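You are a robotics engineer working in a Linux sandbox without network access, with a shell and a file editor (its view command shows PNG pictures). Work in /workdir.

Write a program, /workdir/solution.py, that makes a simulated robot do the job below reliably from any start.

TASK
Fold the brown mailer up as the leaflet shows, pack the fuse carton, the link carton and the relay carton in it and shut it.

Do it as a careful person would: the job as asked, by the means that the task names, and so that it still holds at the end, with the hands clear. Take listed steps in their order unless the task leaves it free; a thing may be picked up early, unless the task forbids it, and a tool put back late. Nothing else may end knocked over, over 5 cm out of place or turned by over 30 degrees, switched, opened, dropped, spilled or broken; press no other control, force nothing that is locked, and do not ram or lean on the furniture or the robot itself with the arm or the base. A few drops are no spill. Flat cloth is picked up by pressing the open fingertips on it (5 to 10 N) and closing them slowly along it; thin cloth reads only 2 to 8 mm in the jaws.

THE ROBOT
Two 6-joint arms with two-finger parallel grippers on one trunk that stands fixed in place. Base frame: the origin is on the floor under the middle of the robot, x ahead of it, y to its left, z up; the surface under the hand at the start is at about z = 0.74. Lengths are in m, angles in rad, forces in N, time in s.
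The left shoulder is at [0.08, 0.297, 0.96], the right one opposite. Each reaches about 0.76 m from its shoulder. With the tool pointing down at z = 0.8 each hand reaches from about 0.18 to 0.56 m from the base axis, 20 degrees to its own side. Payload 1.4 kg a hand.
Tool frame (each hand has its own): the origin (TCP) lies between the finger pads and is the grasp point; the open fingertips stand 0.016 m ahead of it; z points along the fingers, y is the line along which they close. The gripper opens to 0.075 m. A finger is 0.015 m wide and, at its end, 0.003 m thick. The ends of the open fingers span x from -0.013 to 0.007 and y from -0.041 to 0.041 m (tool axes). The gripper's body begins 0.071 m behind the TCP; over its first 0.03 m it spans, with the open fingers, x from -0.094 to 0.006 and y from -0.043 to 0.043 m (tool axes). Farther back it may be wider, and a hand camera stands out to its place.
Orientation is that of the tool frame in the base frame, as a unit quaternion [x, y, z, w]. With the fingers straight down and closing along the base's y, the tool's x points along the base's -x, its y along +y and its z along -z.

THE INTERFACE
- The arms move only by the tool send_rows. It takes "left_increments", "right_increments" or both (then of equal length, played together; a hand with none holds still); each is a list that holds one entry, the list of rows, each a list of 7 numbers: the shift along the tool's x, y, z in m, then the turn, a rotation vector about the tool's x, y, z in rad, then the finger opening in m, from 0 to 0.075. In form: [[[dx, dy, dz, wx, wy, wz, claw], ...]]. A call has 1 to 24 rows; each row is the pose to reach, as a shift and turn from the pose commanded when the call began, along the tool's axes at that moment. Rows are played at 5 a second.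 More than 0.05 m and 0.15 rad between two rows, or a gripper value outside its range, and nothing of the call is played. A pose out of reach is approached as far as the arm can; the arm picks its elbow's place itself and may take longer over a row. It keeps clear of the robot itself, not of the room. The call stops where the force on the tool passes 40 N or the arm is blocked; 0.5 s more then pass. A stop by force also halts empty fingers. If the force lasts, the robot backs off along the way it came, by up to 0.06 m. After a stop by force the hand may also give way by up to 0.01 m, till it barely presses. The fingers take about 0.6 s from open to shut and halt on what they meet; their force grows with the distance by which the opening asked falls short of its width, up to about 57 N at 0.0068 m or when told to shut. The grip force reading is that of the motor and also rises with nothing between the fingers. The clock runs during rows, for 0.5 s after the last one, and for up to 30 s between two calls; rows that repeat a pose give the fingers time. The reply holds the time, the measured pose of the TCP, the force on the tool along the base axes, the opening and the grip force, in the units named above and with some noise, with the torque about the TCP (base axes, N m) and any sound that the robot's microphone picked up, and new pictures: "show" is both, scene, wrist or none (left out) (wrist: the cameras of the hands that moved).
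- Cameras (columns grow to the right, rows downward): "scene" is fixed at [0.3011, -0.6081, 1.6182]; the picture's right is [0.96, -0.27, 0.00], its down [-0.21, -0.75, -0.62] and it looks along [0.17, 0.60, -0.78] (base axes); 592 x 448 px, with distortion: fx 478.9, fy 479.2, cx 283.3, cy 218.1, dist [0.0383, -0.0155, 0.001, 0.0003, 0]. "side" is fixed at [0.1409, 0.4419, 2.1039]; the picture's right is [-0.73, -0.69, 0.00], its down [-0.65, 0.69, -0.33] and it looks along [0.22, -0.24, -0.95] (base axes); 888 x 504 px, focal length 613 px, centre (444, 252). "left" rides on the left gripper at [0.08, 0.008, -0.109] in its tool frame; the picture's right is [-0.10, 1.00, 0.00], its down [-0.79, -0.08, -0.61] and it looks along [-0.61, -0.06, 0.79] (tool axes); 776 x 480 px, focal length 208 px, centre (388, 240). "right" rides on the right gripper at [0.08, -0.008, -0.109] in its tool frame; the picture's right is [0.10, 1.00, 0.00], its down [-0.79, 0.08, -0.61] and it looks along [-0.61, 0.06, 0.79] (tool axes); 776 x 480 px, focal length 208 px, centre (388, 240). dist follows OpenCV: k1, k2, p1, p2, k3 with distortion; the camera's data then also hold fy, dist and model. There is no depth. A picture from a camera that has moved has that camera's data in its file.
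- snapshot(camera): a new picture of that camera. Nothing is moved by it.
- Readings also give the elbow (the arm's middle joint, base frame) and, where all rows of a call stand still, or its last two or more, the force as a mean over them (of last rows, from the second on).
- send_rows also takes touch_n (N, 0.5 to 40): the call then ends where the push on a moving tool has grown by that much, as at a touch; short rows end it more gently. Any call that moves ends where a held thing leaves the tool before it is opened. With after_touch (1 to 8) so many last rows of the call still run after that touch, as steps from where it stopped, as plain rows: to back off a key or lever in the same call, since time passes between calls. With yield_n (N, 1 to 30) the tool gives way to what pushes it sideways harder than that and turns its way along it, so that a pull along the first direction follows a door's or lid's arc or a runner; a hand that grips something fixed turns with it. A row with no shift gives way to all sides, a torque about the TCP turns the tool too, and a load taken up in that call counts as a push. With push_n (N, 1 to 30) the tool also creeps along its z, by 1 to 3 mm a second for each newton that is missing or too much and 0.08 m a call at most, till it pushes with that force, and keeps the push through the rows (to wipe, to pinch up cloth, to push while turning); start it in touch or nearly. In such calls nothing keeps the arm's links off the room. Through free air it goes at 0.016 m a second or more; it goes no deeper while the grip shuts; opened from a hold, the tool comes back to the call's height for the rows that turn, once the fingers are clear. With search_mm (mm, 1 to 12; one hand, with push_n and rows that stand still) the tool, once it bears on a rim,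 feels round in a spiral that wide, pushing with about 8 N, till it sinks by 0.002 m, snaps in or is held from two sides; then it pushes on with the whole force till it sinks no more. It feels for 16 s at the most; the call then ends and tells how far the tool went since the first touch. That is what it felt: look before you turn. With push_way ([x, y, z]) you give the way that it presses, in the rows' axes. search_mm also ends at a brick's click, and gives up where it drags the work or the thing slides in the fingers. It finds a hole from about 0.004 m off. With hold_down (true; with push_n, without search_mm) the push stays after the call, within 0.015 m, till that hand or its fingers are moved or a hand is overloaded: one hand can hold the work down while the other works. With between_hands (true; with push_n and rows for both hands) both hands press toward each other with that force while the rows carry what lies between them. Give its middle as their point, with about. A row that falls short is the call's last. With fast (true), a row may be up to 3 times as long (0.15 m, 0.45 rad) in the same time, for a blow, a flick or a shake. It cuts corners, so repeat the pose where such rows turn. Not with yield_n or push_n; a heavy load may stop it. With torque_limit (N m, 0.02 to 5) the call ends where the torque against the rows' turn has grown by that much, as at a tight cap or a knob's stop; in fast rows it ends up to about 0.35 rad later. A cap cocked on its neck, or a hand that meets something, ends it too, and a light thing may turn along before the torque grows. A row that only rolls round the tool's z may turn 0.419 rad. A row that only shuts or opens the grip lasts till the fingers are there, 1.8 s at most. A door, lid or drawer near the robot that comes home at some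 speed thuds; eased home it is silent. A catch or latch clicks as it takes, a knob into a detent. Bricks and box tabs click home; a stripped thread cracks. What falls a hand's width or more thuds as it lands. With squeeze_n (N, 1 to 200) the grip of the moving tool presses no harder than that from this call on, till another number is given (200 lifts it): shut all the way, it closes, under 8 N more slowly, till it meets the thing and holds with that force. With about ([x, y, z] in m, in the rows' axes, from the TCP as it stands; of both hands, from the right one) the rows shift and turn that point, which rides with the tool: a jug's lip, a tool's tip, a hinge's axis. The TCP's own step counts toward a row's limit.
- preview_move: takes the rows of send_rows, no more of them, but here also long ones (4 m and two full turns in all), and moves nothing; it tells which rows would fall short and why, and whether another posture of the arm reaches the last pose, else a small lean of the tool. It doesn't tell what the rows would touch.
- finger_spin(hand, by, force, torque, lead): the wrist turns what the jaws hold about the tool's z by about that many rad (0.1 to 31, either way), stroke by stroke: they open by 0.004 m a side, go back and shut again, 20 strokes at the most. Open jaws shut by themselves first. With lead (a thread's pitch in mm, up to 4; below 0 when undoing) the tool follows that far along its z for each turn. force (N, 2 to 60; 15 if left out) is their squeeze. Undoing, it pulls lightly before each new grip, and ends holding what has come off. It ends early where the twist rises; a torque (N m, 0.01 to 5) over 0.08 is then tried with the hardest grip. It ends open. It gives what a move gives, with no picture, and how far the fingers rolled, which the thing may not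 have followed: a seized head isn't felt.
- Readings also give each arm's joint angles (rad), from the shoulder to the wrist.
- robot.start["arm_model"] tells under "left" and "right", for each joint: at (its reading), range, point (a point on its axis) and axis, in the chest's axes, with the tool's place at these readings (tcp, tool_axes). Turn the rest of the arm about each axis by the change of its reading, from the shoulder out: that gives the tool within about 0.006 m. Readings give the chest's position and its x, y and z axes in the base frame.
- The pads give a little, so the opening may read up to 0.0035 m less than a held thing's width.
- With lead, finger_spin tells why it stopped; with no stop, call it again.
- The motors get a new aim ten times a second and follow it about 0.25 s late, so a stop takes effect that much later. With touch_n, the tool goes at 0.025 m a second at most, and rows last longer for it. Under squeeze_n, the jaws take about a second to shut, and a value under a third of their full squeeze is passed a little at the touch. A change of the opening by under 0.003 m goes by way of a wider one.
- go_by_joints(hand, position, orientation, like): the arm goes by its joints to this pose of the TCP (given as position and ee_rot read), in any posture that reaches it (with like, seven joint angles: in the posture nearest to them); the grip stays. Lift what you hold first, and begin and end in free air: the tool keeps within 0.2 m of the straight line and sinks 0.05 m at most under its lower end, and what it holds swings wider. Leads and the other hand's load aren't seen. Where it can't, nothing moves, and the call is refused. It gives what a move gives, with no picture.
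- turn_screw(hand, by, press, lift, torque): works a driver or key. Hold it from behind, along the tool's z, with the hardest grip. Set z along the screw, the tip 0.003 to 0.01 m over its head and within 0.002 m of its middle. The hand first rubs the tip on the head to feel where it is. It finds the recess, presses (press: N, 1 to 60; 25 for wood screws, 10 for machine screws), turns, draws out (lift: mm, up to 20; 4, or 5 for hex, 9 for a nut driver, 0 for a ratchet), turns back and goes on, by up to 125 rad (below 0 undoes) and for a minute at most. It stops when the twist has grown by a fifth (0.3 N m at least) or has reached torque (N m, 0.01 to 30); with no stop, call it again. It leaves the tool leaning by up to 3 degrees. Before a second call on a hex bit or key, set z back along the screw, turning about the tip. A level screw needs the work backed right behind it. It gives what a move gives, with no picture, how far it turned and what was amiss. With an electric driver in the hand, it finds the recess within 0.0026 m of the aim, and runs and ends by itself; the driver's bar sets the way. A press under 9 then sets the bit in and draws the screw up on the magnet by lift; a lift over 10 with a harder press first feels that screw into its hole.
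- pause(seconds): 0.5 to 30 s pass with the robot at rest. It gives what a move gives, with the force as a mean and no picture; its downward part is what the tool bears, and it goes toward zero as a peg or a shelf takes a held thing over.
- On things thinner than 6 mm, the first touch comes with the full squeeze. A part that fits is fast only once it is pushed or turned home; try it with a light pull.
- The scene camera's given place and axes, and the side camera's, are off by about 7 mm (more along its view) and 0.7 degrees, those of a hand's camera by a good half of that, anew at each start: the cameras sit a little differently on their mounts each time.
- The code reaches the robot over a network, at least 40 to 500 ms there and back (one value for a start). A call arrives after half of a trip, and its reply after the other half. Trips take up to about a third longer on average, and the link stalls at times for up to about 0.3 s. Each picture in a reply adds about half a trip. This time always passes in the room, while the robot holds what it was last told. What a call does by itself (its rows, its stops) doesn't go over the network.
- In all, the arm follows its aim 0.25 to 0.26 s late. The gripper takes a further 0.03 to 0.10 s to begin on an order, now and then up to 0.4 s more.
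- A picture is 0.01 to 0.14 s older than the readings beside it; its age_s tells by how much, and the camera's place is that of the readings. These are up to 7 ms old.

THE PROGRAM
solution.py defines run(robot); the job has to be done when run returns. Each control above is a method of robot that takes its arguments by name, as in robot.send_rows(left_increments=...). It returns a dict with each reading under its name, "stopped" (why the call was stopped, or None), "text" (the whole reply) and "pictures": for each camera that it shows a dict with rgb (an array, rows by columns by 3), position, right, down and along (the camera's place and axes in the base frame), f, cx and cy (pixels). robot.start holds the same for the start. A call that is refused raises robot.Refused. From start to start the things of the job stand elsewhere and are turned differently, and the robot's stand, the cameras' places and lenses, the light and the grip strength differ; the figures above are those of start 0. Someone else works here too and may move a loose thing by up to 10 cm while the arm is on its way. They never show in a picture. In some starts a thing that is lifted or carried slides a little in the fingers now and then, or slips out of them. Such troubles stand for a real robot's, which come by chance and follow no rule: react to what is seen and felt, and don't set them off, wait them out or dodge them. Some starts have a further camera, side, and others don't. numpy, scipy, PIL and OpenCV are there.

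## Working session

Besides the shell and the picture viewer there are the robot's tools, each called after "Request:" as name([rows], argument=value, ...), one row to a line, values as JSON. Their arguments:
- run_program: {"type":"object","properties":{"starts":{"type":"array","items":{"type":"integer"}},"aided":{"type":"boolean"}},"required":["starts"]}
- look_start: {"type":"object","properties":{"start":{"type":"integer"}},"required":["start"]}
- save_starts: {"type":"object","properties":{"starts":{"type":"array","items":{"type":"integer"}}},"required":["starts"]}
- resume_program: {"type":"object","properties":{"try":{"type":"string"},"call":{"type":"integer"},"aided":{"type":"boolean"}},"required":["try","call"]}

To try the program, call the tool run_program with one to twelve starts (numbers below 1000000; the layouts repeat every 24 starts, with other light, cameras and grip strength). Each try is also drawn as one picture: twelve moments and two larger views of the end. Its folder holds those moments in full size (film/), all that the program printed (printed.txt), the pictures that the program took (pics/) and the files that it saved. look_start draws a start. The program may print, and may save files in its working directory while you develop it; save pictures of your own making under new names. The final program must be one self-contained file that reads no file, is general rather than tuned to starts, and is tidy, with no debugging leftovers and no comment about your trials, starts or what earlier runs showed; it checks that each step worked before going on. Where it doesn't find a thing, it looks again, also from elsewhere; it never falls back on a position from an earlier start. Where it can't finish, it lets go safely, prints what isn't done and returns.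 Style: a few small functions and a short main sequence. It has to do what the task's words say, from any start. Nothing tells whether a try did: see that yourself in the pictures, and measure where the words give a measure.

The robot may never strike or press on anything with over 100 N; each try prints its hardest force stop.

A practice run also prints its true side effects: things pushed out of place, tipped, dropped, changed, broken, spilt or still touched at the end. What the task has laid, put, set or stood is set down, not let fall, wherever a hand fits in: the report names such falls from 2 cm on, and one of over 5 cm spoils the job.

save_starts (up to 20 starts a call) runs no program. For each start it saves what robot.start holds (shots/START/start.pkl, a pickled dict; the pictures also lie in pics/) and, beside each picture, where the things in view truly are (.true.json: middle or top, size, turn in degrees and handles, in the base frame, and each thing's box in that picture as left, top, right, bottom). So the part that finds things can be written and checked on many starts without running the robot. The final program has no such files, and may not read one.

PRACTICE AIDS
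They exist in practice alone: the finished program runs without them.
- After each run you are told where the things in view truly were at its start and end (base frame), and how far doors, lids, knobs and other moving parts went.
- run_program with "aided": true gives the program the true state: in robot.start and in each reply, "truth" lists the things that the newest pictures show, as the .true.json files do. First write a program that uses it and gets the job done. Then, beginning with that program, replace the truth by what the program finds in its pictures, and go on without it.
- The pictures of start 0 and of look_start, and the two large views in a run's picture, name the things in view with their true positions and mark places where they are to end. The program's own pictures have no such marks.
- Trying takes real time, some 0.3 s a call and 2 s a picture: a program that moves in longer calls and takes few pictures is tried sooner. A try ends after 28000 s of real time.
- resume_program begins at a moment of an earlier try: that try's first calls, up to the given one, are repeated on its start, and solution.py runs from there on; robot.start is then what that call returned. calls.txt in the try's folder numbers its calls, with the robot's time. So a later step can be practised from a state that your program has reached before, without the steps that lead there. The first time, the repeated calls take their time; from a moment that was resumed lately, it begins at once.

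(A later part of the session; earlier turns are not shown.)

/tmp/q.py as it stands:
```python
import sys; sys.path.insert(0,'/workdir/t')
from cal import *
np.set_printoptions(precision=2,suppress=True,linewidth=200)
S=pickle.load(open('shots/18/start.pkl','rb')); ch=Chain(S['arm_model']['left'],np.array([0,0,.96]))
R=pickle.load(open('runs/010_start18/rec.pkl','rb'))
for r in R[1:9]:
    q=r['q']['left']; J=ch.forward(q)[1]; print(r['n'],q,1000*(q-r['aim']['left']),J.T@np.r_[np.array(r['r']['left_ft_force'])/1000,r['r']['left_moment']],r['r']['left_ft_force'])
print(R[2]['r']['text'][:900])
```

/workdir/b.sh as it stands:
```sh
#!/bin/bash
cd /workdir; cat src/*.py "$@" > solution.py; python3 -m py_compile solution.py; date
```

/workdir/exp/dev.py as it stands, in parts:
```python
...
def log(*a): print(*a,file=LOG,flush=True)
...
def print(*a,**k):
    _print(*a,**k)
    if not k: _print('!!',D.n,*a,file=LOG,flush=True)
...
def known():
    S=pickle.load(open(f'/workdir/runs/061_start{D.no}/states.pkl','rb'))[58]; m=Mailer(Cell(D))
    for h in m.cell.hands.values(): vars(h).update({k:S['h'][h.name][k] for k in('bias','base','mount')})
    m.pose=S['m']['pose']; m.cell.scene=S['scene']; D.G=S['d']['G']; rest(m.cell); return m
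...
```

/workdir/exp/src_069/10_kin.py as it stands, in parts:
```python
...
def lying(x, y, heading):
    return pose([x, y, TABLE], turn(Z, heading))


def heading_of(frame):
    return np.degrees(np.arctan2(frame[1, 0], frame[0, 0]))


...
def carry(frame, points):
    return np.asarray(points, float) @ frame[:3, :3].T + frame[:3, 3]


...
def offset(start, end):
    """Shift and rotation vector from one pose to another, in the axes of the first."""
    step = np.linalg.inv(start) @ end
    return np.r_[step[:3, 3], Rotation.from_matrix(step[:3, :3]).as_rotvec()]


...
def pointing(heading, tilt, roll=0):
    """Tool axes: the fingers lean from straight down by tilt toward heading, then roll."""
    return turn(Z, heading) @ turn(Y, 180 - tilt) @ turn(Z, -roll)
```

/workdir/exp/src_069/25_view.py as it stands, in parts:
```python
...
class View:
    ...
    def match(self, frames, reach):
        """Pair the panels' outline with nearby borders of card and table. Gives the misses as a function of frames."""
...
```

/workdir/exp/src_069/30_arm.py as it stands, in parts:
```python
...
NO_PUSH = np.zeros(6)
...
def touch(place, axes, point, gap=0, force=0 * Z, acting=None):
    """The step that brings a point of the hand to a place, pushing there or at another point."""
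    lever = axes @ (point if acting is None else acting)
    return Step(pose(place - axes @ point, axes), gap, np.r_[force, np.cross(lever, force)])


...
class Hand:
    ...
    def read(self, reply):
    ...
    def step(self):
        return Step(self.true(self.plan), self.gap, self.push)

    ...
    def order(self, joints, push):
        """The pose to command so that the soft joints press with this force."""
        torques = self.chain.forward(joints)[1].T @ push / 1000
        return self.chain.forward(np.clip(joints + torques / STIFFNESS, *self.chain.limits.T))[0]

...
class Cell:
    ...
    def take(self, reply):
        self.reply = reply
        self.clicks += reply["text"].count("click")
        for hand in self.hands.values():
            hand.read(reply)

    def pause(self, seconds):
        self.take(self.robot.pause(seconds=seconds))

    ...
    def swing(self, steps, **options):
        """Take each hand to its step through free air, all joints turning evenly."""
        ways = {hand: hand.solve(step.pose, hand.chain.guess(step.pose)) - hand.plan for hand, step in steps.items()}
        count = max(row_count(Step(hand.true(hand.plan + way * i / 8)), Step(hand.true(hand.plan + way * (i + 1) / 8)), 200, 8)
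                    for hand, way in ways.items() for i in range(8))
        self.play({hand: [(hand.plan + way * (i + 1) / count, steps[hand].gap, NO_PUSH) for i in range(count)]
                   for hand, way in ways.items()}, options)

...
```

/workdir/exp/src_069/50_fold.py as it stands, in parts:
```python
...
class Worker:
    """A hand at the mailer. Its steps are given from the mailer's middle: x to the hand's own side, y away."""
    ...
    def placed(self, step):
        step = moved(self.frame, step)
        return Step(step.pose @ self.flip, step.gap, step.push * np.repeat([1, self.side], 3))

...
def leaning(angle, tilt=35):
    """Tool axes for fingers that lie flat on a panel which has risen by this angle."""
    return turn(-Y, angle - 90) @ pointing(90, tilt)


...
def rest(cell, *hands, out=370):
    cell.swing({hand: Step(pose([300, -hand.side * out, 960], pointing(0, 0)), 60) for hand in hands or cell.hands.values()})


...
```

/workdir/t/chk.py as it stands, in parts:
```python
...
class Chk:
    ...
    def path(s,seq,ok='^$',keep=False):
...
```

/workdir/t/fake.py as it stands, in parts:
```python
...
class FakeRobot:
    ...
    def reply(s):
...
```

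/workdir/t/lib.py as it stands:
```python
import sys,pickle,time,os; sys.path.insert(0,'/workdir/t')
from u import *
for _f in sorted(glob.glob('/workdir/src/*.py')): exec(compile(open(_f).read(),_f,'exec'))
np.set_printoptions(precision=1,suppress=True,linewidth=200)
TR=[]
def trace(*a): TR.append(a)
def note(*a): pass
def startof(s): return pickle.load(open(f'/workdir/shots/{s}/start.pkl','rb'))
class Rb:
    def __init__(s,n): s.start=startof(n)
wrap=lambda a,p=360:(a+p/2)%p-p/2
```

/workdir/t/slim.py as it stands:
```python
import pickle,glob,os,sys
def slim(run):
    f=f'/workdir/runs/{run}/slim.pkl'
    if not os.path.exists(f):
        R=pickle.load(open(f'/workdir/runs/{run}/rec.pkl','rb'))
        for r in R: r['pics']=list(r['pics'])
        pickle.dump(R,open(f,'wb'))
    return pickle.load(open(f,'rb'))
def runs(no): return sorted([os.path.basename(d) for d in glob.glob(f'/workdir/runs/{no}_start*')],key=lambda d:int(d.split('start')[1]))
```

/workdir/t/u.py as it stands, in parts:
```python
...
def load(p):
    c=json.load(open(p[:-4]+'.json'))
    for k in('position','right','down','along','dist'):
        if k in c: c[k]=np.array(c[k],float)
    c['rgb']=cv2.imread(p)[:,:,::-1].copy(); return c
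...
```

```bash
cd /workdir && cat > t/off2.py <<'E'
exec(open('/workdir/t/lib.py').read())
from slim import slim,runs
for no in sys.argv[1].split(','):
  for run in runs(no):
    R=slim(run); S=pickle.load(open(f'/workdir/runs/{run}/states.pkl','rb')); c=Cell(type('R',(),{'start':S['start']}))
    stops=[r['n'] for r in R if r['r']['stopped']]
    if not stops: continue
    print(run,[(n,R[n-1]['r']['stopped'].split('(')[1][:1],R[n-1]['r']['stopped'].split(': ')[1][4:9]) for n in stops])
    for a,b in zip([60]+stops,stops+[len(R)]):
        o=[]
        for h in c.hands.values():
            E=[]
            for n in range(a+2,b):
                if R[n-1]['call']=='pause' and n in S and n-2 in S and np.any(S[n]['h'][h.name]['plan']!=S[n-2]['h'][h.name]['plan']) and R[n]['call']=='snapshot':
                    vars(h).update(S[n]['h'][h.name]); P=h.step.pose; e=offset(P,h.at).reshape(2,3)@P[:3,:3].T; E.append(np.r_[e[0],np.degrees(e[1])])
            if len(E)>1: o.append(f'{h.name[0]} {len(E):2d} {np.mean(E,0).round(1)} sd {norm(np.std(E,0)[:3]):.1f} {norm(np.std(E,0)[3:]):.1f}')
        if o: print('   ',a,*o)
E
python3 t/off2.py 065,066,069; grep -l go_by_joints exp/*.py; grep -h -B3 -A3 go_by_joints exp/q.py | head -30
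```

```text
065_start12 [(373, 'l', 'held '), (374, 'l', 'held '), (435, 'r', 'held '), (645, 'l', 'held ')]
    60 l 23 [-0.2  0.8 -1.1  0.1  0.1  0.1] sd 1.5 0.3 r 20 [-0.1  0.2 -0.1 -0.2 -0.   0. ] sd 1.7 0.4
    374 l  4 [ 1.6 -0.4  0.8 -0.3  0.1 -0.1] sd 1.7 0.3 r  3 [-1.5 -1.5  1.  -0.6  0.6  0.1] sd 2.9 0.5
    435 l 13 [ 0.6  0.5  0.2  0.1 -0.2  0. ] sd 3.8 1.0 r 16 [ 0.5 -1.3 -0.3  0.1 -0.3 -0. ] sd 3.2 0.8
065_start13 [(332, 'l', 'held '), (371, 'r', 'held ')]
    60 l 21 [-0.   0.7 -0.5  0.3 -0.   0. ] sd 1.4 0.4 r 17 [ 0.   0.5 -1.2 -0.1  0.2  0. ] sd 1.4 0.3
    332 l  2 [-0.2 -0.6 -0.1 -0.2 -0.2  0.1] sd 1.3 0.2 r  3 [-0.9 -0.5 -0.  -0.2  0.3 -0.1] sd 1.8 0.3
    371 l 14 [-2.5  1.3 -0.1  0.7  0.4  0.3] sd 2.5 0.4 r 11 [ 0.1 -0.6 -0.  -0.1  0.1 -0.1] sd 1.3 0.4
065_start14 [(370, 'r', 'held '), (372, 'r', 'held '), (411, 'l', 'held '), (412, 'l', 'held '), (616, 'l', 'held ')]
    60 l 24 [-0.2  0.2  0.   0.1  0.1  0.1] sd 1.3 0.3 r 22 [ 0.4  0.4 -0.1 -0.   0.   0.1] sd 1.4 0.4
    372 l  3 [-1.2  0.3 -1.   0.2  0.3 -0.1] sd 1.2 0.3 r  2 [-0.6  1.5 -0.  -0.3  0.  -0.3] sd 1.4 0.2
    412 l 17 [-0.   0.2  0.4  0.2 -0.4  0.1] sd 4.1 1.0 r 11 [ 0.  -0.1  0.8 -0.6 -0.   0. ] sd 1.9 0.4
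065_start15 [(324, 'r', 'held '), (330, 'r', 'held '), (332, 'r', 'held '), (333, 'r', 'held '), (372, 'l', 'held '), (634, 'l', 'held ')]
    60 l 19 [ 0.1  0.1 -0.3  0.   0.   0.1] sd 1.6 0.3 r 17 [-0.2 -0.1 -0.1 -0.2  0.   0. ] sd 1.7 0.3
    333 l  3 [-1.1  0.6 -0.4  0.4  0.3 -0. ] sd 1.4 0.2 r  2 [-0.7  0.4  0.8  0.   0.2 -0.3] sd 0.6 0.4
    372 l 20 [-0.   0.2  0.   0.1 -0.3  0. ] sd 3.5 0.8 r 15 [-0.8 -1.9 -1.4 -0.7  0.2 -0. ] sd 4.0 0.9
    634 l  3 [-1.3 -0.  -0.7  0.   0.6 -0. ] sd 1.8 0.3 r  4 [-1.8  0.2  0.3 -1.3  0.5 -0.3] sd 2.8 0.2
065_start16 [(332, 'r', 'held '), (376, 'l', 'held '), (548, 'l', 'held ')]
    60 l 20 [-0.2  0.5 -0.4  0.1  0.   0.1] sd 1.2 0.3 r 16 [-0.  -0.6  0.2 -0.2 -0.  -0.1] sd 1.2 0.3
    332 l  3 [-1.7  0.6 -0.8  0.5  0.4  0.1] sd 1.3 0.3 r  2 [ 0.8 -0.3 -0.2 -0.1  0.2  0.1] sd 1.6 0.2
    376 l 14 [-0.6  0.3 -0.2  0.1  0.2  0.2] sd 1.7 0.4 r  8 [-1.  -1.4 -1.  -0.7  0.2 -0.1] sd 2.1 0.3
065_start17 [(305, 'l', 'held '), (311, 'l', 'held '), (313, 'l', 'held '), (319, 'l', 'held '), (321, 'l', 'held '), (322, 'l', 'held '), (324, 'l', 'held '), (329, 'l', 'held '), (368, 'l', 'held '), (375, 'l', 'held '), (382, 'l', 'held '), (421, 'l', 'held '), (423, 'l', 'held '), (429, 'l', 'held '), (436, 'l', 'held '), (470, 'l', 'held '), (471, 'l', 'held '), (472, 'l', 'held '), (478, 'l', 'held '), (485, 'l', 'held '), (487, 'l', 'held '), (493, 'l', 'held ')]
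    60 l 18 [-0.4  1.2  0.2  0.2  0.   0.1] sd 2.1 0.4 r 14 [-0.6 -0.2 -0.7 -0.3  0.1 -0.1] sd 2.0 0.3
    329 r  3 [-0.4 -0.3 -0.4 -0.2  0.1 -0.1] sd 1.8 0.3
    382 r  3 [-1.6 -0.7  0.7 -0.2  0.3 -0.1] sd 1.7 0.3
    436 r  3 [-0.2  0.6 -1.4 -0.2  0.2 -0.1] sd 1.6 0.3
065_start18 [(366, 'r', 'held '), (367, 'r', 'held '), (576, 'l', 'held ')]
    60 l 22 [-0.3  0.8 -1.   0.2  0.1  0. ] sd 1.6 0.3 r 20 [-0.3 -0.2 -0.6 -0.1 -0.   0.1] sd 1.8 0.3
    367 l 17 [-0.4  0.3 -0.2  0.1  0.1  0. ] sd 1.9 0.4 r 11 [-0.5 -0.4 -0.3  0.   0.2 -0. ] sd 2.0 0.4
065_start19 [(334, 'l', 'held '), (544, 'l', 'held ')]
    60 l 21 [ 0.2  0.6 -0.5  0.2  0.   0. ] sd 1.4 0.3 r 17 [-0.1  0.4 -0.4 -0.1  0.  -0.1] sd 1.4 0.3
    334 l 15 [ 0.5  0.  -0.6 -0.6 -0.6  0.1] sd 2.5 0.4 r 13 [-2.2 -2.4  0.2 -0.8  0.4 -0.4] sd 2.9 0.4
065_start20 [(488, 'l', 'held '), (747, 'l', 'held ')]
    60 l 33 [-0.1  0.4 -0.2 -0.   0.1  0.1] sd 1.9 0.3 r 33 [ 0.2  0.7  0.1 -0.1  0.1 -0.1] sd 1.7 0.3
    488 l 18 [-1.2  0.  -0.   0.2  0.2  0.1] sd 2.1 0.4 r 19 [-0.3 -0.9 -0.4 -0.5  0.  -0.1] sd 3.8 0.8
065_start21 [(154, 'l', 'force'), (341, 'r', 'held '), (384, 'l', 'held '), (386, 'l', 'held '), (387, 'l', 'held '), (388, 'l', 'held '), (558, 'l', 'held '), (561, 'l', 'held ')]
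    60 l  9 [-0.1 -0.  -0.4 -0.1 -0.   0. ] sd 1.3 0.3 r  5 [ 0.2 -0.7 -0.5 -0.2 -0.1  0.1] sd 1.1 0.3
    154 l 12 [-6.   0.6 -6.4 -0.9  0.7  1.6] sd 3.0 0.3 r 12 [-0.4  0.1 -0.6 -0.1 -0.  -0. ] sd 1.2 0.4
    341 l  3 [-3.   1.8 -0.5  0.5  0.5  0.2] sd 2.4 0.2 r  2 [ 0.6  0.5  0.7  0.7 -0.5 -0.3] sd 2.1 0.2
    388 l 14 [-0.5 -0.6 -0.5 -0.3  0.1  0.1] sd 1.3 0.3 r  9 [-0.5 -0.6 -0.6 -0.6  0.2  0. ] sd 2.0 0.4
066_start25 [(587, 'l', 'held ')]
    60 l 39 [-0.5  0.3 -0.3  0.   0.2  0. ] sd 1.9 0.4 r 35 [-0.   0.6 -0.1 -0.1 -0.   0. ] sd 1.6 0.4
066_start26 [(314, 'l', 'held '), (354, 'r', 'held ')]
    60 l 19 [-0.2  0.2 -0.5  0.   0.   0.2] sd 1.7 0.4 r 15 [-0.4 -0.4 -0.1 -0.1  0.   0. ] sd 1.7 0.3
    314 l  2 [-0.1  0.3 -0.5 -0.   0.3  0.2] sd 1.2 0.3 r  2 [-1.7  0.5 -0.7 -0.3  0.4  0.1] sd 1.4 0.3
    354 l 14 [-0.7  0.7  0.2  0.6  0.2  0.1] sd 2.6 0.4 r 11 [-0.3 -0.3 -0.1  0.2  0.1 -0. ] sd 1.6 0.4
066_start27 [(340, 'l', 'held '), (386, 'r', 'held ')]
    60 l 22 [-0.5  0.2 -0.7  0.1  0.1 -0. ] sd 1.4 0.4 r 18 [ 0.4 -0.4 -0.8 -0.3 -0.1  0.1] sd 1.3 0.3
    340 l  2 [-0.2 -0.1  0.6 -0.1  0.   0.1] sd 0.6 0.1 r  2 [-1.8 -1.3 -1.3 -0.5  0.3 -0. ] sd 0.7 0.2
    386 l 15 [-0.6  0.7  0.3  0.7  0.2  0.1] sd 2.4 0.4 r 12 [-0.1 -0.8  0.  -0.1  0.1  0. ] sd 1.4 0.4
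066_start28 [(338, 'r', 'held '), (339, 'r', 'held '), (346, 'r', 'held '), (347, 'r', 'held '), (353, 'r', 'held '), (355, 'r', 'held '), (356, 'r', 'held '), (357, 'r', 'held '), (363, 'r', 'held '), (399, 'l', 'held ')]
    60 l 21 [ 0.2  0.4 -0.5  0.   0.   0.1] sd 1.5 0.3 r 17 [-0.1  0.1 -0.3 -0.1 -0.  -0.1] sd 1.8 0.3
    363 l  2 [-1.7  2.3 -0.5  0.5  0.3 -0. ] sd 1.4 0.1 r  2 [ 1.1 -0.3 -1.3 -0.1  0.4 -0.4] sd 2.4 0.2
    399 l 18 [ 0.   1.  -0.7 -0.1 -0.2  0.1] sd 3.0 0.6 r 12 [-0.6 -1.  -0.5 -0.8  0.2 -0. ] sd 2.9 0.4
066_start29 [(355, 'l', 'held '), (396, 'r', 'held ')]
    60 l 22 [-0.3  0.7 -0.4  0.2  0.  -0.1] sd 1.3 0.3 r 17 [ 0.3 -0.  -0.  -0.2 -0.1  0. ] sd 1.3 0.4
    355 l  2 [-0.8  0.3 -0.6 -0.   0.3  0.1] sd 0.8 0.3 r  2 [-1.1 -0.8 -1.  -0.6  0.4  0. ] sd 1.5 0.3
    396 l 18 [-0.8  1.4  0.6  0.8  0.3  0. ] sd 2.9 0.3 r 17 [ 0.5 -0.5 -0.4  0.4 -0.4  0.1] sd 3.0 0.6
066_start30 [(376, 'l', 'held ')]
    60 l 22 [-0.3  0.1 -0.3  0.1  0.1  0. ] sd 1.7 0.3 r 20 [ 0.2 -0.1  0.1 -0.1  0.  -0.1] sd 1.6 0.3
    376 l 13 [-0.6  0.4 -1.5  0.1 -0.1  0.1] sd 3.4 0.8 r 15 [-1.5 -0.4  0.1 -0.7 -0.  -0.1] sd 2.9 0.4
066_start31 [(174, 'r', 'force'), (343, 'l', 'held ')]
    60 l 11 [-0.4  0.3 -0.   0.1  0.   0.1] sd 1.4 0.3 r  8 [-0.2  0.  -1.  -0.2  0.1  0.1] sd 1.4 0.2
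    174 l 12 [ 0.2  0.7 -0.1  0.1 -0.   0. ] sd 1.3 0.3 r 10 [-4.6 -0.  -3.8  1.  -0.3 -1.3] sd 3.8 0.4
    343 l 18 [-0.1  0.4 -0.5  0.4  0.2  0.1] sd 3.1 0.6 r 16 [-1.  -0.7 -0.7 -0.2  0.3 -0.1] sd 1.5 0.4
066_start32 [(340, 'r', 'held '), (381, 'l', 'held '), (616, 'l', 'held ')]
    60 l 21 [ 0.1 -0.2 -0.4  0.1 -0.   0.1] sd 1.9 0.4 r 19 [ 0.1 -0.4 -0.3 -0.2  0.   0. ] sd 1.7 0.3
    340 l  2 [-0.   1.5 -1.1  0.4  0.2 -0. ] sd 2.0 0.2 r  2 [-1.1  1.1  1.4  0.1  0.  -0.1] sd 1.3 0.2
    381 l 18 [ 0.4  0.4  0.4  0.1 -0.1  0. ] sd 2.9 0.6 r 14 [-1.3 -0.8 -0.1 -0.8 -0.1 -0.1] sd 3.1 0.4
066_start33 [(384, 'l', 'held '), (438, 'r', 'held '), (630, 'l', 'held ')]
    60 l 24 [-0.6  0.2 -0.5  0.2  0.   0. ] sd 1.8 0.3 r 20 [ 0.7 -0.5 -0.1 -0.2  0.   0.1] sd 2.6 0.3
    384 l  5 [ 0.1 -0.9 -0.7  0.3  0.2 -0.1] sd 2.2 0.3 r  2 [-0.2  1.1 -0.1 -0.4  0.2  0.2] sd 1.5 0.2
    438 l 12 [ 0.3  0.8 -0.3  0.2 -0.3  0.1] sd 4.2 1.0 r 13 [-0.7 -0.1  0.7 -0.   0.   0. ] sd 2.3 0.4
066_start34 [(340, 'l', 'held '), (623, 'l', 'held ')]
    60 l 22 [-0.1  0.4  0.2  0.1  0.1  0.1] sd 2.2 0.4 r 18 [-0.2 -0.1 -0.6 -0.1  0.1  0. ] sd 2.6 0.3
    340 l 15 [-0.2  0.7 -0.1 -0.1  0.1  0. ] sd 2.2 0.3 r 18 [-0.3 -1.3 -0.3 -0.4  0.2 -0.1] sd 3.6 0.6
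069_start36 [(391, 'l', 'held ')]
    60 l 25 [-0.3  0.3 -0.6  0.2  0.1 -0. ] sd 2.0 0.3 r 22 [-0.7 -0.4  0.2 -0.1 -0.  -0. ] sd 1.7 0.4
    391 l 15 [-1.1 -0.1 -0.1 -0.1  0.1 -0. ] sd 1.6 0.3 r 10 [-0.7 -1.  -0.  -0.7  0.1 -0. ] sd 3.1 0.4
069_start37 [(395, 'r', 'held '), (580, 'l', 'held ')]
    60 l 24 [-0.1  0.3 -0.1  0.2  0.   0.1] sd 1.3 0.4 r 22 [-0.1  0.2 -0.1 -0.2  0.1  0. ] sd 1.3 0.3
    395 l 13 [-2.4  1.3 -0.1  0.8  0.5  0.2] sd 3.0 0.4 r 10 [-0.1 -0.7 -0.7  0.1 -0.3 -0.1] sd 1.8 0.4
069_start38 [(438, 'l', 'held '), (439, 'l', 'held '), (628, 'l', 'held ')]
    60 l 28 [-0.6  0.1 -0.9  0.2 -0.  -0. ] sd 2.3 0.4 r 25 [-0.1 -0.7 -0.2 -0.2  0.   0. ] sd 2.1 0.3
    439 l 15 [-1.   0.3  0.8  0.3  0.   0.1] sd 2.4 0.3 r 10 [-0.2 -0.2  0.2 -0.1  0.1  0. ] sd 2.0 0.4
069_start39 [(363, 'r', 'held '), (364, 'r', 'held '), (404, 'l', 'held ')]
    60 l 22 [ 0.4  0.4 -0.1  0.1 -0.   0.1] sd 1.5 0.4 r 21 [ 0.1 -0.2 -0.2 -0.1  0.   0. ] sd 1.3 0.3
    364 l  2 [-1.6  0.7 -0.4  0.4  0.2 -0.1] sd 1.3 0.2 r  2 [-0.1 -0.6 -0.3  0.2 -0.1 -0.1] sd 0.5 0.2
    404 l 23 [-1.  -0.8  0.1  0.2  0.1  0.2] sd 1.6 0.3 r 20 [-1.2 -0.9  0.2 -0.6  0.4 -0.2] sd 2.5 0.3
069_start40 [(347, 'r', 'held '), (348, 'r', 'held '), (349, 'r', 'held '), (350, 'r', 'held '), (356, 'r', 'held '), (358, 'r', 'held '), (592, 'r', 'held ')]
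    60 l 22 [-0.7  0.6 -0.1  0.2  0.1  0.2] sd 1.8 0.4 r 18 [-0.1 -0.5  0.1 -0.2  0.  -0. ] sd 1.6 0.3
    358 l 16 [-0.3  1.3 -0.6  0.3  0.2  0. ] sd 1.8 0.4 r 11 [-0.6 -0.7 -1.3 -0.3  0.1 -0.2] sd 1.5 0.4
069_start41 [(160, 'r', 'force'), (661, 'l', 'held '), (668, 'l', 'held '), (723, 'l', 'held '), (726, 'l', 'held '), (733, 'l', 'held '), (740, 'l', 'held '), (780, 'l', 'force'), (797, 'l', 'held ')]
    60 l  8 [-0.8  0.7 -0.2 -0.   0.1  0.1] sd 1.2 0.3 r  4 [ 0.  -0.1 -0.8 -0.1 -0.  -0. ] sd 1.6 0.3
    160 l 12 [-0.2  0.4 -0.1  0.1  0.   0.1] sd 1.2 0.4 r 51 [-0.4  3.6 -5.6  2.   0.2 -0.5] sd 3.5 0.3
    668 l  2 [ 1.1 -0.8 -0.1  0.2 -0.1  0. ] sd 0.9 0.2 r  3 [-0.5 -1.6  0.5 -0.5 -0.1 -0.2] sd 1.4 0.3
    740 l  2 [ 0.3  0.7 -0.3 -0.1  0.2  0.2] sd 0.5 0.2 r  3 [-0.9 -0.9 -0.3 -0.2  0.3 -0.1] sd 0.9 0.3
    780 r  2 [ 20.  -15.6   2.2  -2.4  -2.3  -5.6] sd 29.0 6.7
069_start43 [(346, 'l', 'held '), (569, 'l', 'held ')]
    60 l 22 [-0.3  0.3 -0.7  0.1  0.1  0. ] sd 1.5 0.3 r 18 [-0.1 -0.6 -0.7 -0.2  0.1 -0.2] sd 1.6 0.3
    346 l 15 [-0.1 -0.2 -0.1  0.1  0.3 -0. ] sd 1.8 0.3 r 12 [-1.4 -1.3 -0.2 -0.4  0.3 -0.2] sd 2.2 0.4
069_start44 [(402, 'r', 'held '), (613, 'r', 'held ')]
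    60 l 25 [-0.3 -0.  -0.1  0.   0.1  0.1] sd 1.8 0.3 r 23 [ 0.3 -0.2 -0.7 -0.2  0.1  0. ] sd 1.4 0.3
    402 l 16 [-1.6  0.6  0.8  0.7  0.2  0.3] sd 2.7 0.3 r 11 [ 0.  -0.1 -0.  -0.   0.   0. ] sd 1.8 0.4
069_start45 [(73, 'l', 'held '), (602, 'l', 'held ')]
    73 l 39 [-0.7  0.3 -0.5  0.1  0.  -0. ] sd 1.8 0.3 r 33 [-0.3 -0.6 -0.5 -0.1  0.   0. ] sd 1.7 0.4
069_start47 [(356, 'r', 'held '), (396, 'l', 'held ')]
    60 l 23 [-0.1  0.8 -0.3  0.2  0.1  0.1] sd 1.6 0.3 r 21 [-0.3 -0.7 -0.4 -0.2 -0.   0. ] sd 1.8 0.3
    356 l  2 [-1.5  1.  -0.9  0.4  0.3  0.2] sd 1.5 0.3 r  2 [-0.4 -0.1  1.3  0.2 -0.  -0.1] sd 1.0 0.1
    396 l 15 [-0.8 -0.5  0.  -0.1  0.1  0. ] sd 1.6 0.3 r 10 [-0.4 -0.8  0.2 -0.7 -0.  -0. ] sd 2.8 0.5
exp/q.py
    else:
        for h in C.hands.values():
            r=C.robot.start
            try: C.take(C.robot.go_by_joints(hand=h.name,position=r[h.name+'_position'],orientation=r[h.name+'_ee_rot']))
            except C.robot.Refused as e: log('refused',e)
            if h.gap<12: h.gap=0
    look('scene','left','right'); note(' sync')
```

```bash
cd /workdir && cat > /tmp/a.py <<'E'
exec(open('/workdir/t/lib.py').read())
import re
from slim import slim,runs
np.set_printoptions(precision=2)
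for no in '065','066','069':
  for run in runs(no):
    R=slim(run); S=pickle.load(open(f'/workdir/runs/{run}/states.pkl','rb')); c=Cell(type('R',(),{'start':S['start']}))
    L=open(f'/workdir/runs/{run}/log.txt').read().splitlines()
    for i,l in enumerate(L):
        if ' == ' in l: st=l.split()[2]
        if (m:=re.match(r'(\d+) \d+s span closed (\w)',l)) and st=='raise_front':
            n=int(m[1])+1; h=c.left if m[2]=='l' else c.right; vars(h).update(S[n]['h'][h.name])
            if h.opening<53: continue
            r=R[n-1]; print(run[1:3],run[9:],m[2],r['M'][:3],'J3 %.2f J4m %.2f J5 %.2f'%(h.joints[2],min(abs(h.chain.limits[3]-h.joints[3])),h.joints[4]),h.force.round(),'%.0f'%r['A']['front'],(r['r']['stopped'] or '')[11:17],L[i+1].split()[3] if not r['r']['stopped'] else r['r']['text'].split('\n')[-1][:0])
print(h.chain.limits)
E
python3 /tmp/a.py; grep -n "^ *160\b" runs/069_start41/calls.txt | cut -c1-400
```

```text
65 12 l (410, 38, 175) J3 0.68 J4m 0.06 J5 2.42 [-8. 13. 23.] 54  52
65 14 l (390, 35, 174) J3 0.69 J4m 0.00 J5 2.42 [ 0.  5. 16.] 55  52
65 15 l (409, 36, 174) J3 0.58 J4m 0.00 J5 2.44 [-0.  4. 14.] 54  52
65 16 l (406, 37, 174) J3 1.07 J4m 0.42 J5 2.22 [ 0.  4. 21.] 57  36
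65 18 l (377, 46, 179) J3 1.20 J4m 0.36 J5 2.19 [ 3. -2. 22.] 55  35
65 19 r (405, -41, 6) J3 0.61 J4m 0.00 J5 2.44 [-1. -3. 19.] 54  52
65 20 r (390, -30, 8) J3 0.89 J4m 0.21 J5 2.36 [-0. -6. 18.] 56  44
65 21 l (409, 29, -176) J3 0.74 J4m 0.04 J5 2.32 [ 5. -4. -1.] 20 row 16 
65 21 l (408, 32, -175) J3 1.10 J4m 0.35 J5 2.10 [ 0.  2. 23.] 58  34
66 25 r (400, -44, 3) J3 0.70 J4m 0.01 J5 2.41 [ 6.  3. 15.] 54  52
66 26 r (424, -42, 30) J3 1.15 J4m 0.75 J5 2.51 [ 2. -5. 18.] 55  52
66 27 r (417, -42, 24) J3 1.05 J4m 0.57 J5 2.46 [-0. -3. 17.] 55  52
66 28 l (434, 26, 151) J3 1.03 J4m 0.70 J5 2.37 [ 1.  4. 21.] 56  43
66 29 r (431, -27, 29) J3 1.01 J4m 0.66 J5 2.48 [ 0. -4. 18.] 55  52
66 31 r (409, -34, 5) J3 0.72 J4m 0.08 J5 2.41 [-4. -7.  2.] 22 row 16 
66 32 l (388, 46, 178) J3 0.75 J4m 0.00 J5 2.39 [-0.  4. 16.] 53  50
66 33 l (432, 39, 159) J3 1.15 J4m 0.72 J5 2.24 [ 2.  5. 20.] 57  37
66 34 r (398, -39, 3) J3 0.77 J4m 0.07 J5 2.35 [-1. -4. 17.] 48  46
66 35 l (428, 35, 166) J3 0.69 J4m 0.23 J5 2.48 [-1.  4. 16.] 56  52
69 36 l (406, 46, 177) J3 0.74 J4m 0.07 J5 2.40 [-13.  15.  26.] 54  52
69 37 r (402, -47, 0) J3 1.00 J4m 0.28 J5 2.27 [-1. -5. 20.] 57  37
69 38 l (384, 43, 180) J3 1.17 J4m 0.37 J5 2.24 [ 2.  4. 17.] 56  38
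69 39 l (410, 40, 177) J3 1.02 J4m 0.35 J5 2.26 [ 4.  0. 17.] 55  38
69 40 l (401, 46, 179) J3 1.11 J4m 0.38 J5 2.23 [-0.  4. 21.] 56  36
69 41 r (412, -51, 5) J3 1.22 J4m 0.53 J5 2.24 [2. 0. 2.] 13 row 15 
69 41 r (370, 30, 0) J3 0.67 J4m 0.06 J5 2.21 [ 1. -8. 18.] 49  38
69 42 l (385, 42, 179) J3 0.76 J4m 0.00 J5 2.32 [ 6. -1. 16.] 59  45
69 43 r (405, -41, 1) J3 0.67 J4m 0.01 J5 2.35 [-1. -4. 18.] 49  46
69 44 r (394, -40, 2) J3 0.94 J4m 0.20 J5 2.31 [ 3. -3. 17.] 56  41
69 45 l (404, 45, 178) J3 0.74 J4m 0.05 J5 2.32 [-5.  6. 17.] 53  50
69 46 r (401, -53, 9) J3 1.06 J4m 0.39 J5 2.28 [ 1. -4. 22.] 57  38
69 47 l (393, 46, 180) J3 0.76 J4m 0.01 J5 2.35 [-0.  2. 20.] 51  48
[[-2.57  3.01]
 [-1.53  2.05]
 [ 0.04  3.04]
 [-1.53  1.53]
 [ 0.04  3.1 ]
 [-2.05  2.05]]
160:160 198.9 s send_rows
```

```bash
cd /workdir && cat > t/sh.py <<'E'
exec(open('/workdir/t/lib.py').read())
import re
from slim import slim,runs
for no in sys.argv[1].split(','):
  for run in runs(no):
    R=slim(run); L=open(f'/workdir/runs/{run}/log.txt').read().splitlines(); o=[]
    for l in L:
        if m:=re.match(r'(\d+) \d+s holds',l):
            if o: break
            r=R[int(m[1])-1]; M0=r['M']; o=[f"w{r['A']['wingL']:.0f}/{r['A']['wingR']:.0f} t{r['A']['tuck']:.0f} P{r['r']['right_ft_force'][2]:.0f}"]
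        if m:=re.match(r'(\d+) \d+s (lead \((48|50|53|71|82|90)|squared)',l):
            r=R[int(m[1])-1]; A=r['A']; o.append(f"{A['back']+A['lid']-90:.0f}/{A['tuck']:3.0f} {wrap(r['M'][2]-M0[2]):+2.0f}")
    if o: print(run[1:3],run[9:],' | '.join(o))
E
python3 t/sh.py 066,069
```

```text
Traceback (most recent call last):
  File "/workdir/t/sh.py", line 10, in <module>
    r=R[int(m[1])-1]; M0=r['M']; o=[f"w{r['A']['wingL']:.0f}/{r['A']['wingR']:.0f} t{r['A']['tuck']:.0f} P{r['r']['right_ft_force'][2]:.0f}"]
                                        ~~~~~~^^^^^^^^^
KeyError: 'wingL'
```

```bash
cd /workdir && sed -i "s/r\['A'\]\['wingL'\]/r['A']['wing',-1]/; s/r\['A'\]\['wingR'\]/r['A']['wing',1]/" t/sh.py; python3 t/sh.py 066,069
```

```text
Traceback (most recent call last):
  File "/workdir/t/sh.py", line 10, in <module>
    r=R[int(m[1])-1]; M0=r['M']; o=[f"w{r['A']['wing',-1]:.0f}/{r['A']['wing',1]:.0f} t{r['A']['tuck']:.0f} P{r['r']['right_ft_force'][2]:.0f}"]
                                                                                                              ~~~~~~^^^^^^^^^^^^^^^^^^
KeyError: 'right_ft_force'
```

```bash
cd /workdir && sed -i "s/P{r\['r'\]/P{R[int(m[1])-3]['r']/" t/sh.py; python3 t/sh.py 066,069
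```

```text
66 25 w93/99 t54 P14 | 38/ 61 +5 | 41/ 97 +5 | 49/116 +5 | 70/116 +4 | 74/110 +3 | 88/ 86 +3 | 92/ 86 +4
66 26 w97/98 t52 P12 | 38/ 58 +0 | 46/ 86 +0 | 54/104 +0 | 68/115 +0 | 75/103 +0 | 86/ 88 +0 | 92/ 88 +2
66 27 w97/98 t52 P12 | 41/ 56 +6 | 49/ 90 +6 | 55/101 +0 | 66/107 -3 | 76/ 97 -3 | 87/ 87 -3 | 92/ 87 +0
66 28 w95/96 t52 P15 | 44/ 58 +1 | 51/ 87 +1 | 57/110 +1 | 72/115 +1 | 80/104 +1 | 92/ 88 +1 | 92/ 89 +3
66 29 w98/98 t51 P13 | 39/ 57 +1 | 46/ 83 +1 | 54/104 +1 | 65/114 +0 | 75/ 96 -1 | 86/ 88 -1 | 92/ 88 +2
66 31 w99/97 t53 P13 | 38/ 59 +0 | 45/ 86 +0 | 48/113 +0 | 66/115 +0 | 75/ 98 +0 | 86/ 88 +0 | 92/ 88 +3
66 32 w98/95 t53 P15 | 37/ 60 +2 | 43/ 90 +2 | 51/110 +2 | 69/115 +2 | 73/110 +2 | 87/ 88 +2 | 92/ 88 +3
66 33 w99/98 t52 P14 | 45/ 58 +1 | 51/ 85 +1 | 59/104 +1 | 74/113 +1 | 80/100 +1 | 93/ 88 +1 | 92/ 88 +3
66 34 w97/99 t52 P10 | 45/ 59 +6 | 49/ 97 +6 | 56/116 +4 | 77/116 +4 | 83/107 +4 | 97/ 83 +4 | 92/ 87 +4
69 36 w99/96 t53 P12 | 36/ 61 +3 | 41/ 92 +3 | 48/115 +3 | 67/116 +3 | 74/104 +3 | 86/ 88 +3 | 92/ 88 +5
69 37 w98/85 t53 P14 | 45/ 60 +3 | 52/ 89 +3 | 60/110 +3 | 77/116 +3 | 82/111 +3 | 94/ 87 +3 | 92/ 87 +4
69 38 w98/99 t54 P17 | 38/ 60 +2 | 44/ 87 +2 | 50/109 +2 | 68/115 +2 | 74/ 99 +2 | 86/ 88 +2 | 92/ 88 +3
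69 39 w99/98 t54 P13 | 47/ 56 +9 | 58/ 89 +9 | 68/ 90 -1 | 79/ 86 -5 | 83/ 58 -6 | 88/ 44 -6 | 55/ 41 -2
69 40 w99/99 t52 P15 | 39/ 57 +1 | 46/ 84 +1 | 53/104 +1 | 63/116 +0 | 74/ 99 +0 | 87/ 88 +0 | 92/ 88 +2
69 43 w99/97 t53 P13 | 36/ 61 +5 | 42/ 94 +5 | 50/116 +5 | 72/115 +4 | 76/113 +4 | 78/104 +4 | 92/ 89 +4
69 44 w98/98 t53 P12 | 45/ 59 +1 | 52/ 88 +1 | 60/106 +1 | 74/116 +0 | 81/ 98 -2 | 94/ 87 -2 | 92/ 87 +2
69 45 w98/98 t54 P14 | 36/ 62 +3 | 42/ 94 +3 | 48/116 +3 | 70/116 +3 | 76/107 +3 | 88/ 85 +3 | 92/ 88 +4
69 47 w98/95 t51 P14 | 45/ 58 +3 | 51/ 87 +3 | 58/108 +3 | 74/115 +3 | 82/103 +2 | 93/ 88 +2 | 92/ 88 +5
```

```bash
cd /workdir && awk '/== line_up/{p=1} /== raise_front/{p=0} p' runs/069_start38/log.txt | grep -v "  look" | cut -c1-110; for f in runs/069_start*/log.txt; do echo -n "$(grep -c ' drag ' $f) "; done; echo; for s in 36 37 38 39 40 43 44 45 47; do awk '/== fold_wing/{p=1} /== shut/{p=0} p' runs/069_start$s/log.txt | grep -E "twisted| over | left |upright|bent" | grep -o -E "over . e\[[^]]*\]|wing.=[0-9]*" | tr '\n' ' '; echo; done
```

```text
111 == line_up  -1 169s
120 189s drag 12 aimed [359.  30.] -141 l e[-1 -1 0] F[0 0 -1] g0.1 (382, 42, -140, 0) 
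129 209s drag 8 aimed [411.  45.] 179 l e[0 0 -1] F[0 0 -3] g0.1 (377, 49, -167, 0) 
137 223s drag 7 aimed [410.  45.] 175 l e[0 0 -3] F[-4 2 -2] g0.1 (382, 51, -173, 0) 
145 236s drag 6 aimed [408.  46.] 175 l e[1 0 -1] F[0 0 -1] g0.1 (384, 50, -175, 0) 
153 249s drag 6 aimed [408.  45.] 174 l e[-1 0 -2] F[1 -1 -1] g0.1 (386, 49, -178, 0) 
161 262s drag 6 aimed [409.  45.] 173 l e[-1 0 -1] F[6 -3 0] g0.1 (385, 49, -179, 0) 
169 274s drag 5 aimed [405.  45.] 174 l e[0 -2 0] F[-7 2 0] g0.1  
177 286s drag 5 aimed [406.  45.] 173 l e[1 -2 -3] F[0 -1 -2] g0.1 (385, 49, 180, 0) 
185 298s drag 5 aimed [406.  45.] 173 l e[0 0 0] F[1 0 -1] g0.1 (385, 49, 179, 0) 
!! 185 line_up: the blank does not follow the fingers
6 5 9 4 4 1 7 5 6 6 7 7 
wingR=88 wingR=43 over r e[4 2 -3] wingR=162 wingR=97 wingL=89 wingL=43 over l e[0 -2 -1] wingL=167 wingL=99 
wingR=88 wingR=43 over r e[2 2 0] wingR=165 wingR=85 wingL=89 wingL=44 over l e[-3 -3 -4] wingL=166 wingL=98 
wingR=90 wingR=44 over r e[2 0 -2] wingR=166 wingR=99 wingL=89 wingL=43 over l e[-2 -2 -2] wingL=166 wingL=99 
wingR=89 wingR=44 over r e[4 1 -3] wingR=164 wingR=98 wingL=89 wingL=44 over l e[-1 -1 -1] wingL=166 wingL=99 
wingR=89 wingR=44 over r e[2 1 -3] wingR=165 wingR=99 wingL=88 wingL=43 over l e[-2 -2 -2] wingL=167 wingL=99 
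wingR=88 wingR=43 over r e[2 0 -3] wingR=164 wingR=97 wingL=88 wingL=42 over l e[0 -2 -1] wingL=166 wingL=99 
wingR=88 wingR=43 over r e[2 1 0] wingR=164 wingR=98 wingL=89 wingL=44 over l e[-3 -2 -3] wingL=165 wingL=98 
wingR=88 wingR=44 over r e[2 2 -1] wingR=164 wingR=98 wingL=88 wingL=44 over l e[-2 -1 -1] wingL=165 wingL=98 
wingR=89 wingR=43 over r e[3 3 -2] wingR=164 wingR=95 wingL=89 wingL=44 over l e[-1 -1 -2] wingL=165 wingL=98 
```

```bash
cd /workdir && cat > t/dr.py <<'E'
exec(open('/workdir/t/lib.py').read())
import re
from slim import slim,runs
for no in sys.argv[1].split(','):
  for run in runs(no):
    R=slim(run); S=pickle.load(open(f'/workdir/runs/{run}/states.pkl','rb')); c=Cell(type('R',(),{'start':S['start']}))
    for l in open(f'/workdir/runs/{run}/log.txt'):
        if m:=re.match(r'(\d+) \d+s drag (\d+)',l):
            n=int(m[1]); k=max(j for j in range(n-6,n) if R[j-1]['call']=='snapshot'); o=[]
            P0=S[k]['d']['G']@lying(*R[k-1]['M'][:3]); P1=S[k]['d']['G']@lying(*R[n+3]['M'][:3])
            for h in c.hands.values():
                T=[]
                for j in(n-2,n-1):
                    vars(h).update(S[j]['h'][h.name]); T+=[carry(h.at,(3,0,16)),carry(h.step.pose,(3,0,16))]
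                a=carry(inv(P0),T[1]); want=(T[3]-T[1])[:2]; u=want/norm(want)
                o.append(f"{a[:2].round()} want{want.round()} tip{(T[2]-T[1])[:2]@u:3.0f} card{(carry(P1,a)-T[1])[:2]@u:3.0f} F{-h.force[:2]@u:3.0f}/{h.force[2]:2.0f}".replace('.',''))
            if abs(wrap(heading_of(P0),180))<25: print(run[9:],m[2].rjust(2),*o)
E
python3 t/dr.py 069; python3 - <<'E'
import sys; sys.path.insert(0,'/workdir/t')
from slim import slim
for s in 37,47,36:
    R=slim(f'069_start{s}'); i=next(i for i,r in enumerate(R) if r['A'].get(('wing',1),0)>150); p=0
    for r in R[i:]:
        w=r['A']['wing',1]
        if abs(w-p)>1: print((r['n']-R[i]['n'],r['call'][:5],w),end=' ')
        p=w
    print()
E
```

```text
36  7 [-130  -87] want[ 49 -44] tip 41 card 34 F  6/14 [  4 264] want[-61 -11] tip 50 card 47 F  5/ 9
36  5 [-130  -87] want[ 22 -19] tip  7 card  5 F  0/14 [  2 265] want[-22  -2] tip 10 card  9 F  6/12
36  5 [-130  -87] want[ 20 -18] tip  8 card  7 F -1/15 [  2 264] want[-18  -1] tip 11 card  7 F  5/ 8
37  6 [117 185] want[-26  32] tip 28 card 24 F -1/ 6 [129 -88] want[38 30] tip 24 card 25 F  0/15
37  6 [122 184] want[-24  19] tip 20 card 12 F -2/ 7 [130 -89] want[25 22] tip 14 card 12 F  1/16
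38  7 [-127  -87] want[ 56 -39] tip 38 card 19 F  3/15 [ -2 267] want[-58  -6] tip 20 card 23 F 10/20
38  6 [-128  -87] want[ 36 -29] tip 13 card  7 F 10/14 [ -2 266] want[-37  -3] tip  8 card  7 F  8/22
38  6 [-130  -86] want[ 32 -26] tip 10 card 10 F  3/18 [  1 266] want[-32  -1] tip  8 card 12 F  8/17
38  6 [-128  -88] want[ 29 -23] tip  9 card  2 F  4/15 [ -3 266] want[-28   1] tip  5 card  6 F  7/18
38  5 [-128  -88] want[ 23 -18] tip  6 card  0 F  0/16 [ -2 265] want[-20   0] tip  3 card  0 F  6/18
38  5 [-130  -86] want[ 22 -17] tip  8 card  3 F  4/13 [  2 265] want[-18   0] tip  2 card  5 F  3/16
38  5 [-130  -87] want[ 21 -16] tip  5 card  3 F  2/14 [ -0 265] want[-17   1] tip  3 card  5 F  5/19
39  6 [-129  -89] want[ 25 -28] tip 24 card 20 F  6/11 [ -3 265] want[-56  -2] tip 46 card 39 F  6/10
39  5 [-129  -88] want[ 14 -17] tip 11 card  6 F -1/13 [ -1 265] want[-27   1] tip 17 card 16 F  6/10
40 12 [  68 -102] want[-47   3] tip 25 card 94 F  7/16 [ 72 248] want[-47   3] tip 25 card100 F  7/14
40  6 [-127  -89] want[ 26 -25] tip 12 card 15 F  2/14 [ -3 265] want[-54   1] tip 30 card 35 F  7/16
40  5 [-129  -88] want[ 16 -16] tip  2 card  3 F  1/16 [ -3 266] want[-28   2] tip  6 card  4 F  4/16
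40  5 [-129  -86] want[ 14 -15] tip  1 card  6 F  9/16 [  1 266] want[-24   2] tip  5 card  8 F  6/16
41 12 [-45 341] want[-34  46] tip 33 card119 F  7/15 [-46  -9] want[-34  46] tip 49 card119 F  4/10
42  7 [-129  -88] want[ 54 -41] tip 43 card 25 F  3/15 [ -2 265] want[-61  -9] tip 36 card 32 F  7/14
42  6 [-130  -87] want[ 32 -27] tip 21 card 13 F 10/14 [  2 264] want[-33  -3] tip 14 card 15 F  3/14
42  5 [-130  -87] want[ 21 -18] tip  9 card  4 F -0/12 [  0 265] want[-21  -1] tip  4 card  3 F  5/14
42  5 [-129  -87] want[ 20 -18] tip  8 card  3 F  8/14 [  2 264] want[-19  -1] tip  3 card  5 F  5/15
43  6 [119 186] want[-25  30] tip 27 card 23 F  4/ 7 [130 -87] want[35 30] tip 25 card 25 F  0/14
43  5 [121 186] want[-16  14] tip 11 card  6 F -2/ 6 [130 -87] want[18 16] tip  5 card  8 F  8/15
44  7 [ -3 265] want[-59  15] tip 35 card 34 F  8/15 [129 -87] want[49 48] tip 48 card 25 F  1/15
44  6 [116 185] want[-18  29] tip 22 card 15 F -0/ 6 [127 -88] want[31 32] tip 27 card 20 F  4/13
44  5 [118 186] want[-14  16] tip 11 card  3 F -1/ 8 [130 -87] want[17 19] tip 11 card  5 F  1/14
45  6 [-130  -85] want[ 31 -27] tip 18 card 15 F  1/14 [  4 265] want[-38  -2] tip 17 card 20 F  6/15
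45  5 [-129  -86] want[ 20 -18] tip  7 card  5 F  1/13 [  3 265] want[-23  -1] tip  6 card  9 F  3/14
45  5 [-129  -87] want[ 18 -17] tip  4 card  2 F -0/13 [  1 265] want[-20  -0] tip  3 card  6 F  4/15
46  6 [120 186] want[-22  29] tip 22 card 17 F  7/ 7 [131 -87] want[34 30] tip 24 card 22 F  3/16
46  5 [120 186] want[-16  15] tip  8 card  6 F -2/ 8 [132 -86] want[18 17] tip  7 card  7 F  2/15
46 12 [120 187] want[-45  29] tip 32 card 27 F  6/ 9 [  5 -85] want[42  8] tip 32 card 22 F -1/ 6
47  6 [-127  -88] want[ 35 -30] tip 15 card 16 F  3/18 [  1 265] want[-45  -5] tip 22 card 20 F  7/15
47  5 [-128  -87] want[ 22 -19] tip  5 card  5 F 11/16 [  4 265] want[-26  -1] tip  6 card  9 F  6/15
47  5 [-128  -87] want[ 21 -18] tip  3 card  5 F  2/16 [  2 265] want[-23  -0] tip  4 card  3 F  6/17
47  5 [-127  -88] want[ 19 -17] tip  3 card  3 F  4/15 [  3 264] want[-22   0] tip  4 card  5 F  5/15
(0, 'send_', 167.1) (1, 'pause', 165.4) (3, 'send_', 84.6) (63, 'send_', 88.5) 
(0, 'send_', 164.1) (3, 'send_', 94.9) 
(0, 'send_', 161.6) (3, 'send_', 96.6) 
```

```bash
cd /workdir && cat > exp/e3.py <<'E'
def go():
    m=known(); c=m.cell; m.pose=lying(420,0,-90)
    def off(h,t):
        c.pause(.5); P=h.step.pose; e=offset(P,h.at).reshape(2,3)@P[:3,:3].T; log(D.n,f'{D.clock:.1f}',t,e[0].round(1),np.degrees(e[1]).round(1),round(h.opening,1))
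    for sd in 1,-1:
        w=Worker(m,sd); h=w.hand
        P=[w.placed(touch(np.array(p),a,16*Z,g)) for p,a,g in[((130,0,70),leaning(84,14),70),((190,0,90),leaning(40),0),((25,-59,90),pointing(180,33),30),((50,-40,235),pointing(110,15),0)]]
        def tour(t):
            for p in P: c.swing({h:p}); off(h,t)
        tour('plain')
        h.plan=h.plan+[.01,.01,0,.03,.02,0]; c.swing({h:P[1-sd]}); off(h,'adrift')
        tool=h.order(h.plan,NO_PUSH)
        r=c.robot.go_by_joints(hand=h.name,position=(tool[:3,3]/1000).tolist(),orientation=Rotation.from_matrix(tool[:3,:3]).as_quat().tolist(),like=c.reply[h.name+'_joint angles']); c.take(r)
        log([l for l in r['text'].split('\n') if not l.startswith(('left_','right_','chest'))]); off(h,'anchored'); tour('after'); rest(c)
E
./b.sh exp/dev.py exp/e3.py
```

```text
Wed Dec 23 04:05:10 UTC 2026
```

Request:
run_program(starts=[4], aided=true)

```text
start 4: the program ran to its end; ended at 99 s after 43 calls; force stops 0; side effects: none; picture: runs/070_start4/film.png
truly, at the start (base frame, m): brown mailer middle [0.526, -0.055, 0.741], turned 145.0 degrees; fuse carton middle [0.503, 0.199, 0.754], turned -69.0 degrees; brown mailer inside top [0.524, -0.058, 0.743], turned 145.0 degrees; link carton middle [0.604, -0.403, 0.752], turned 178.0 degrees; relay carton middle [0.351, 0.305, 0.755], turned -78.0 degrees; brown mailer right lid wing middle [0.328, -0.135, 0.741], turned to 0.0 degrees (shut 90.0, open 0.0); brown mailer right inner wall middle [0.36, 0.064, 0.741], turned to 0.0 degrees (shut 90.0, open 0.0); brown mailer right wall top middle [0.388, 0.044, 0.741], turned to 0.0 degrees (shut 90.0, open 0.0); brown mailer right back ear middle [0.372, -0.054, 0.741], turned to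 0.0 degrees (shut 90.0, open 0.0); brown mailer right front ear middle [0.475, 0.091, 0.741], turned to -0.0 degrees (shut 90.0, open 0.0); brown mailer right outer wall middle [0.416, 0.024, 0.741], turned to -0.0 degrees (shut 90.0, open 0.0); brown mailer lid middle [0.422, -0.201, 0.741], turned to -0.0 degrees (shut 90.0, open 0.0); brown mailer tuck flap middle [0.373, -0.27, 0.741], turned to -0.0 degrees (shut 90.0, open 0.0); brown mailer back wall middle [0.474, -0.128, 0.741], turned to -0.0 degrees (shut 90.0, open 0.0); brown mailer left lid wing middle [0.516, -0.268, 0.741], turned to 0.0 degrees (shut 90.0, open 0.0); brown mailer front wall middle [0.579, 0.019, 0.741], turned to 0.0 degrees (shut 90.0, open 0.0)
truly, at the end (base frame, m): brown mailer middle [0.526, -0.055, 0.741], turned 145.0 degrees; fuse carton middle [0.503, 0.199, 0.754], turned -69.0 degrees; brown mailer inside top [0.524, -0.058, 0.743], turned 145.0 degrees; link carton middle [0.604, -0.403, 0.752], turned 178.0 degrees; relay carton middle [0.351, 0.305, 0.755], turned -78.0 degrees; brown mailer tuck flap middle [0.373, -0.27, 0.741], turned to -0.0 degrees (shut 90.0, open 0.0); brown mailer lid middle [0.422, -0.201, 0.741], turned to -0.0 degrees (shut 90.0, open 0.0); brown mailer left lid wing middle [0.516, -0.268, 0.741], turned to 0.0 degrees (shut 90.0, open 0.0); brown mailer right lid wing middle [0.328, -0.135, 0.741], turned to 0.0 degrees (shut 90.0, open 0.0); brown mailer back wall middle [0.474, -0.128, 0.741], turned to -0.0 degrees (shut 90.0, open 0.0); brown mailer right inner wall middle [0.36, 0.064, 0.741], turned to 0.0 degrees (shut 90.0, open 0.0); brown mailer left back ear middle [0.578, -0.2, 0.741], turned to 0.0 degrees (shut 90.0, open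 0.0); brown mailer right back ear middle [0.372, -0.054, 0.741], turned to 0.0 degrees (shut 90.0, open 0.0); brown mailer right front ear middle [0.475, 0.091, 0.741], turned to -0.0 degrees (shut 90.0, open 0.0); brown mailer right wall top middle [0.388, 0.044, 0.741], turned to 0.0 degrees (shut 90.0, open 0.0); brown mailer right outer wall middle [0.416, 0.024, 0.741], turned to -0.0 degrees (shut 90.0, open 0.0)
truly, parts that move: brown mailer right lid wing turns from 90 (shut) to 0 (open) degrees: 0 at the start, 0 to 0 on the way, 0 at the end; brown mailer right inner wall turns from 90 (shut) to 0 (open) degrees: 0 at the start, 0 to 0 on the way, 0 at the end; brown mailer right wall top turns from 90 (shut) to 0 (open) degrees: 0 at the start, 0 to 0 on the way, 0 at the end; brown mailer right back ear turns from 90 (shut) to 0 (open) degrees: 0 at the start, 0 to 0 on the way, 0 at the end; brown mailer right front ear turns from 90 (shut) to 0 (open) degrees: -0 at the start, -0 to -0 on the way, -0 at the end; brown mailer right outer wall turns from 90 (shut) to 0 (open) degrees: -0 at the start, -0 to -0 on the way, -0 at the end; brown mailer lid turns from 90 (shut) to 0 (open) degrees: -0 at the start, -0 to -0 on the way, -0 at the end; brown mailer tuck flap turns from 90 (shut) to 0 (open) degrees: -0 at the start, -0 to -0 on the way, -0 at the end
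```

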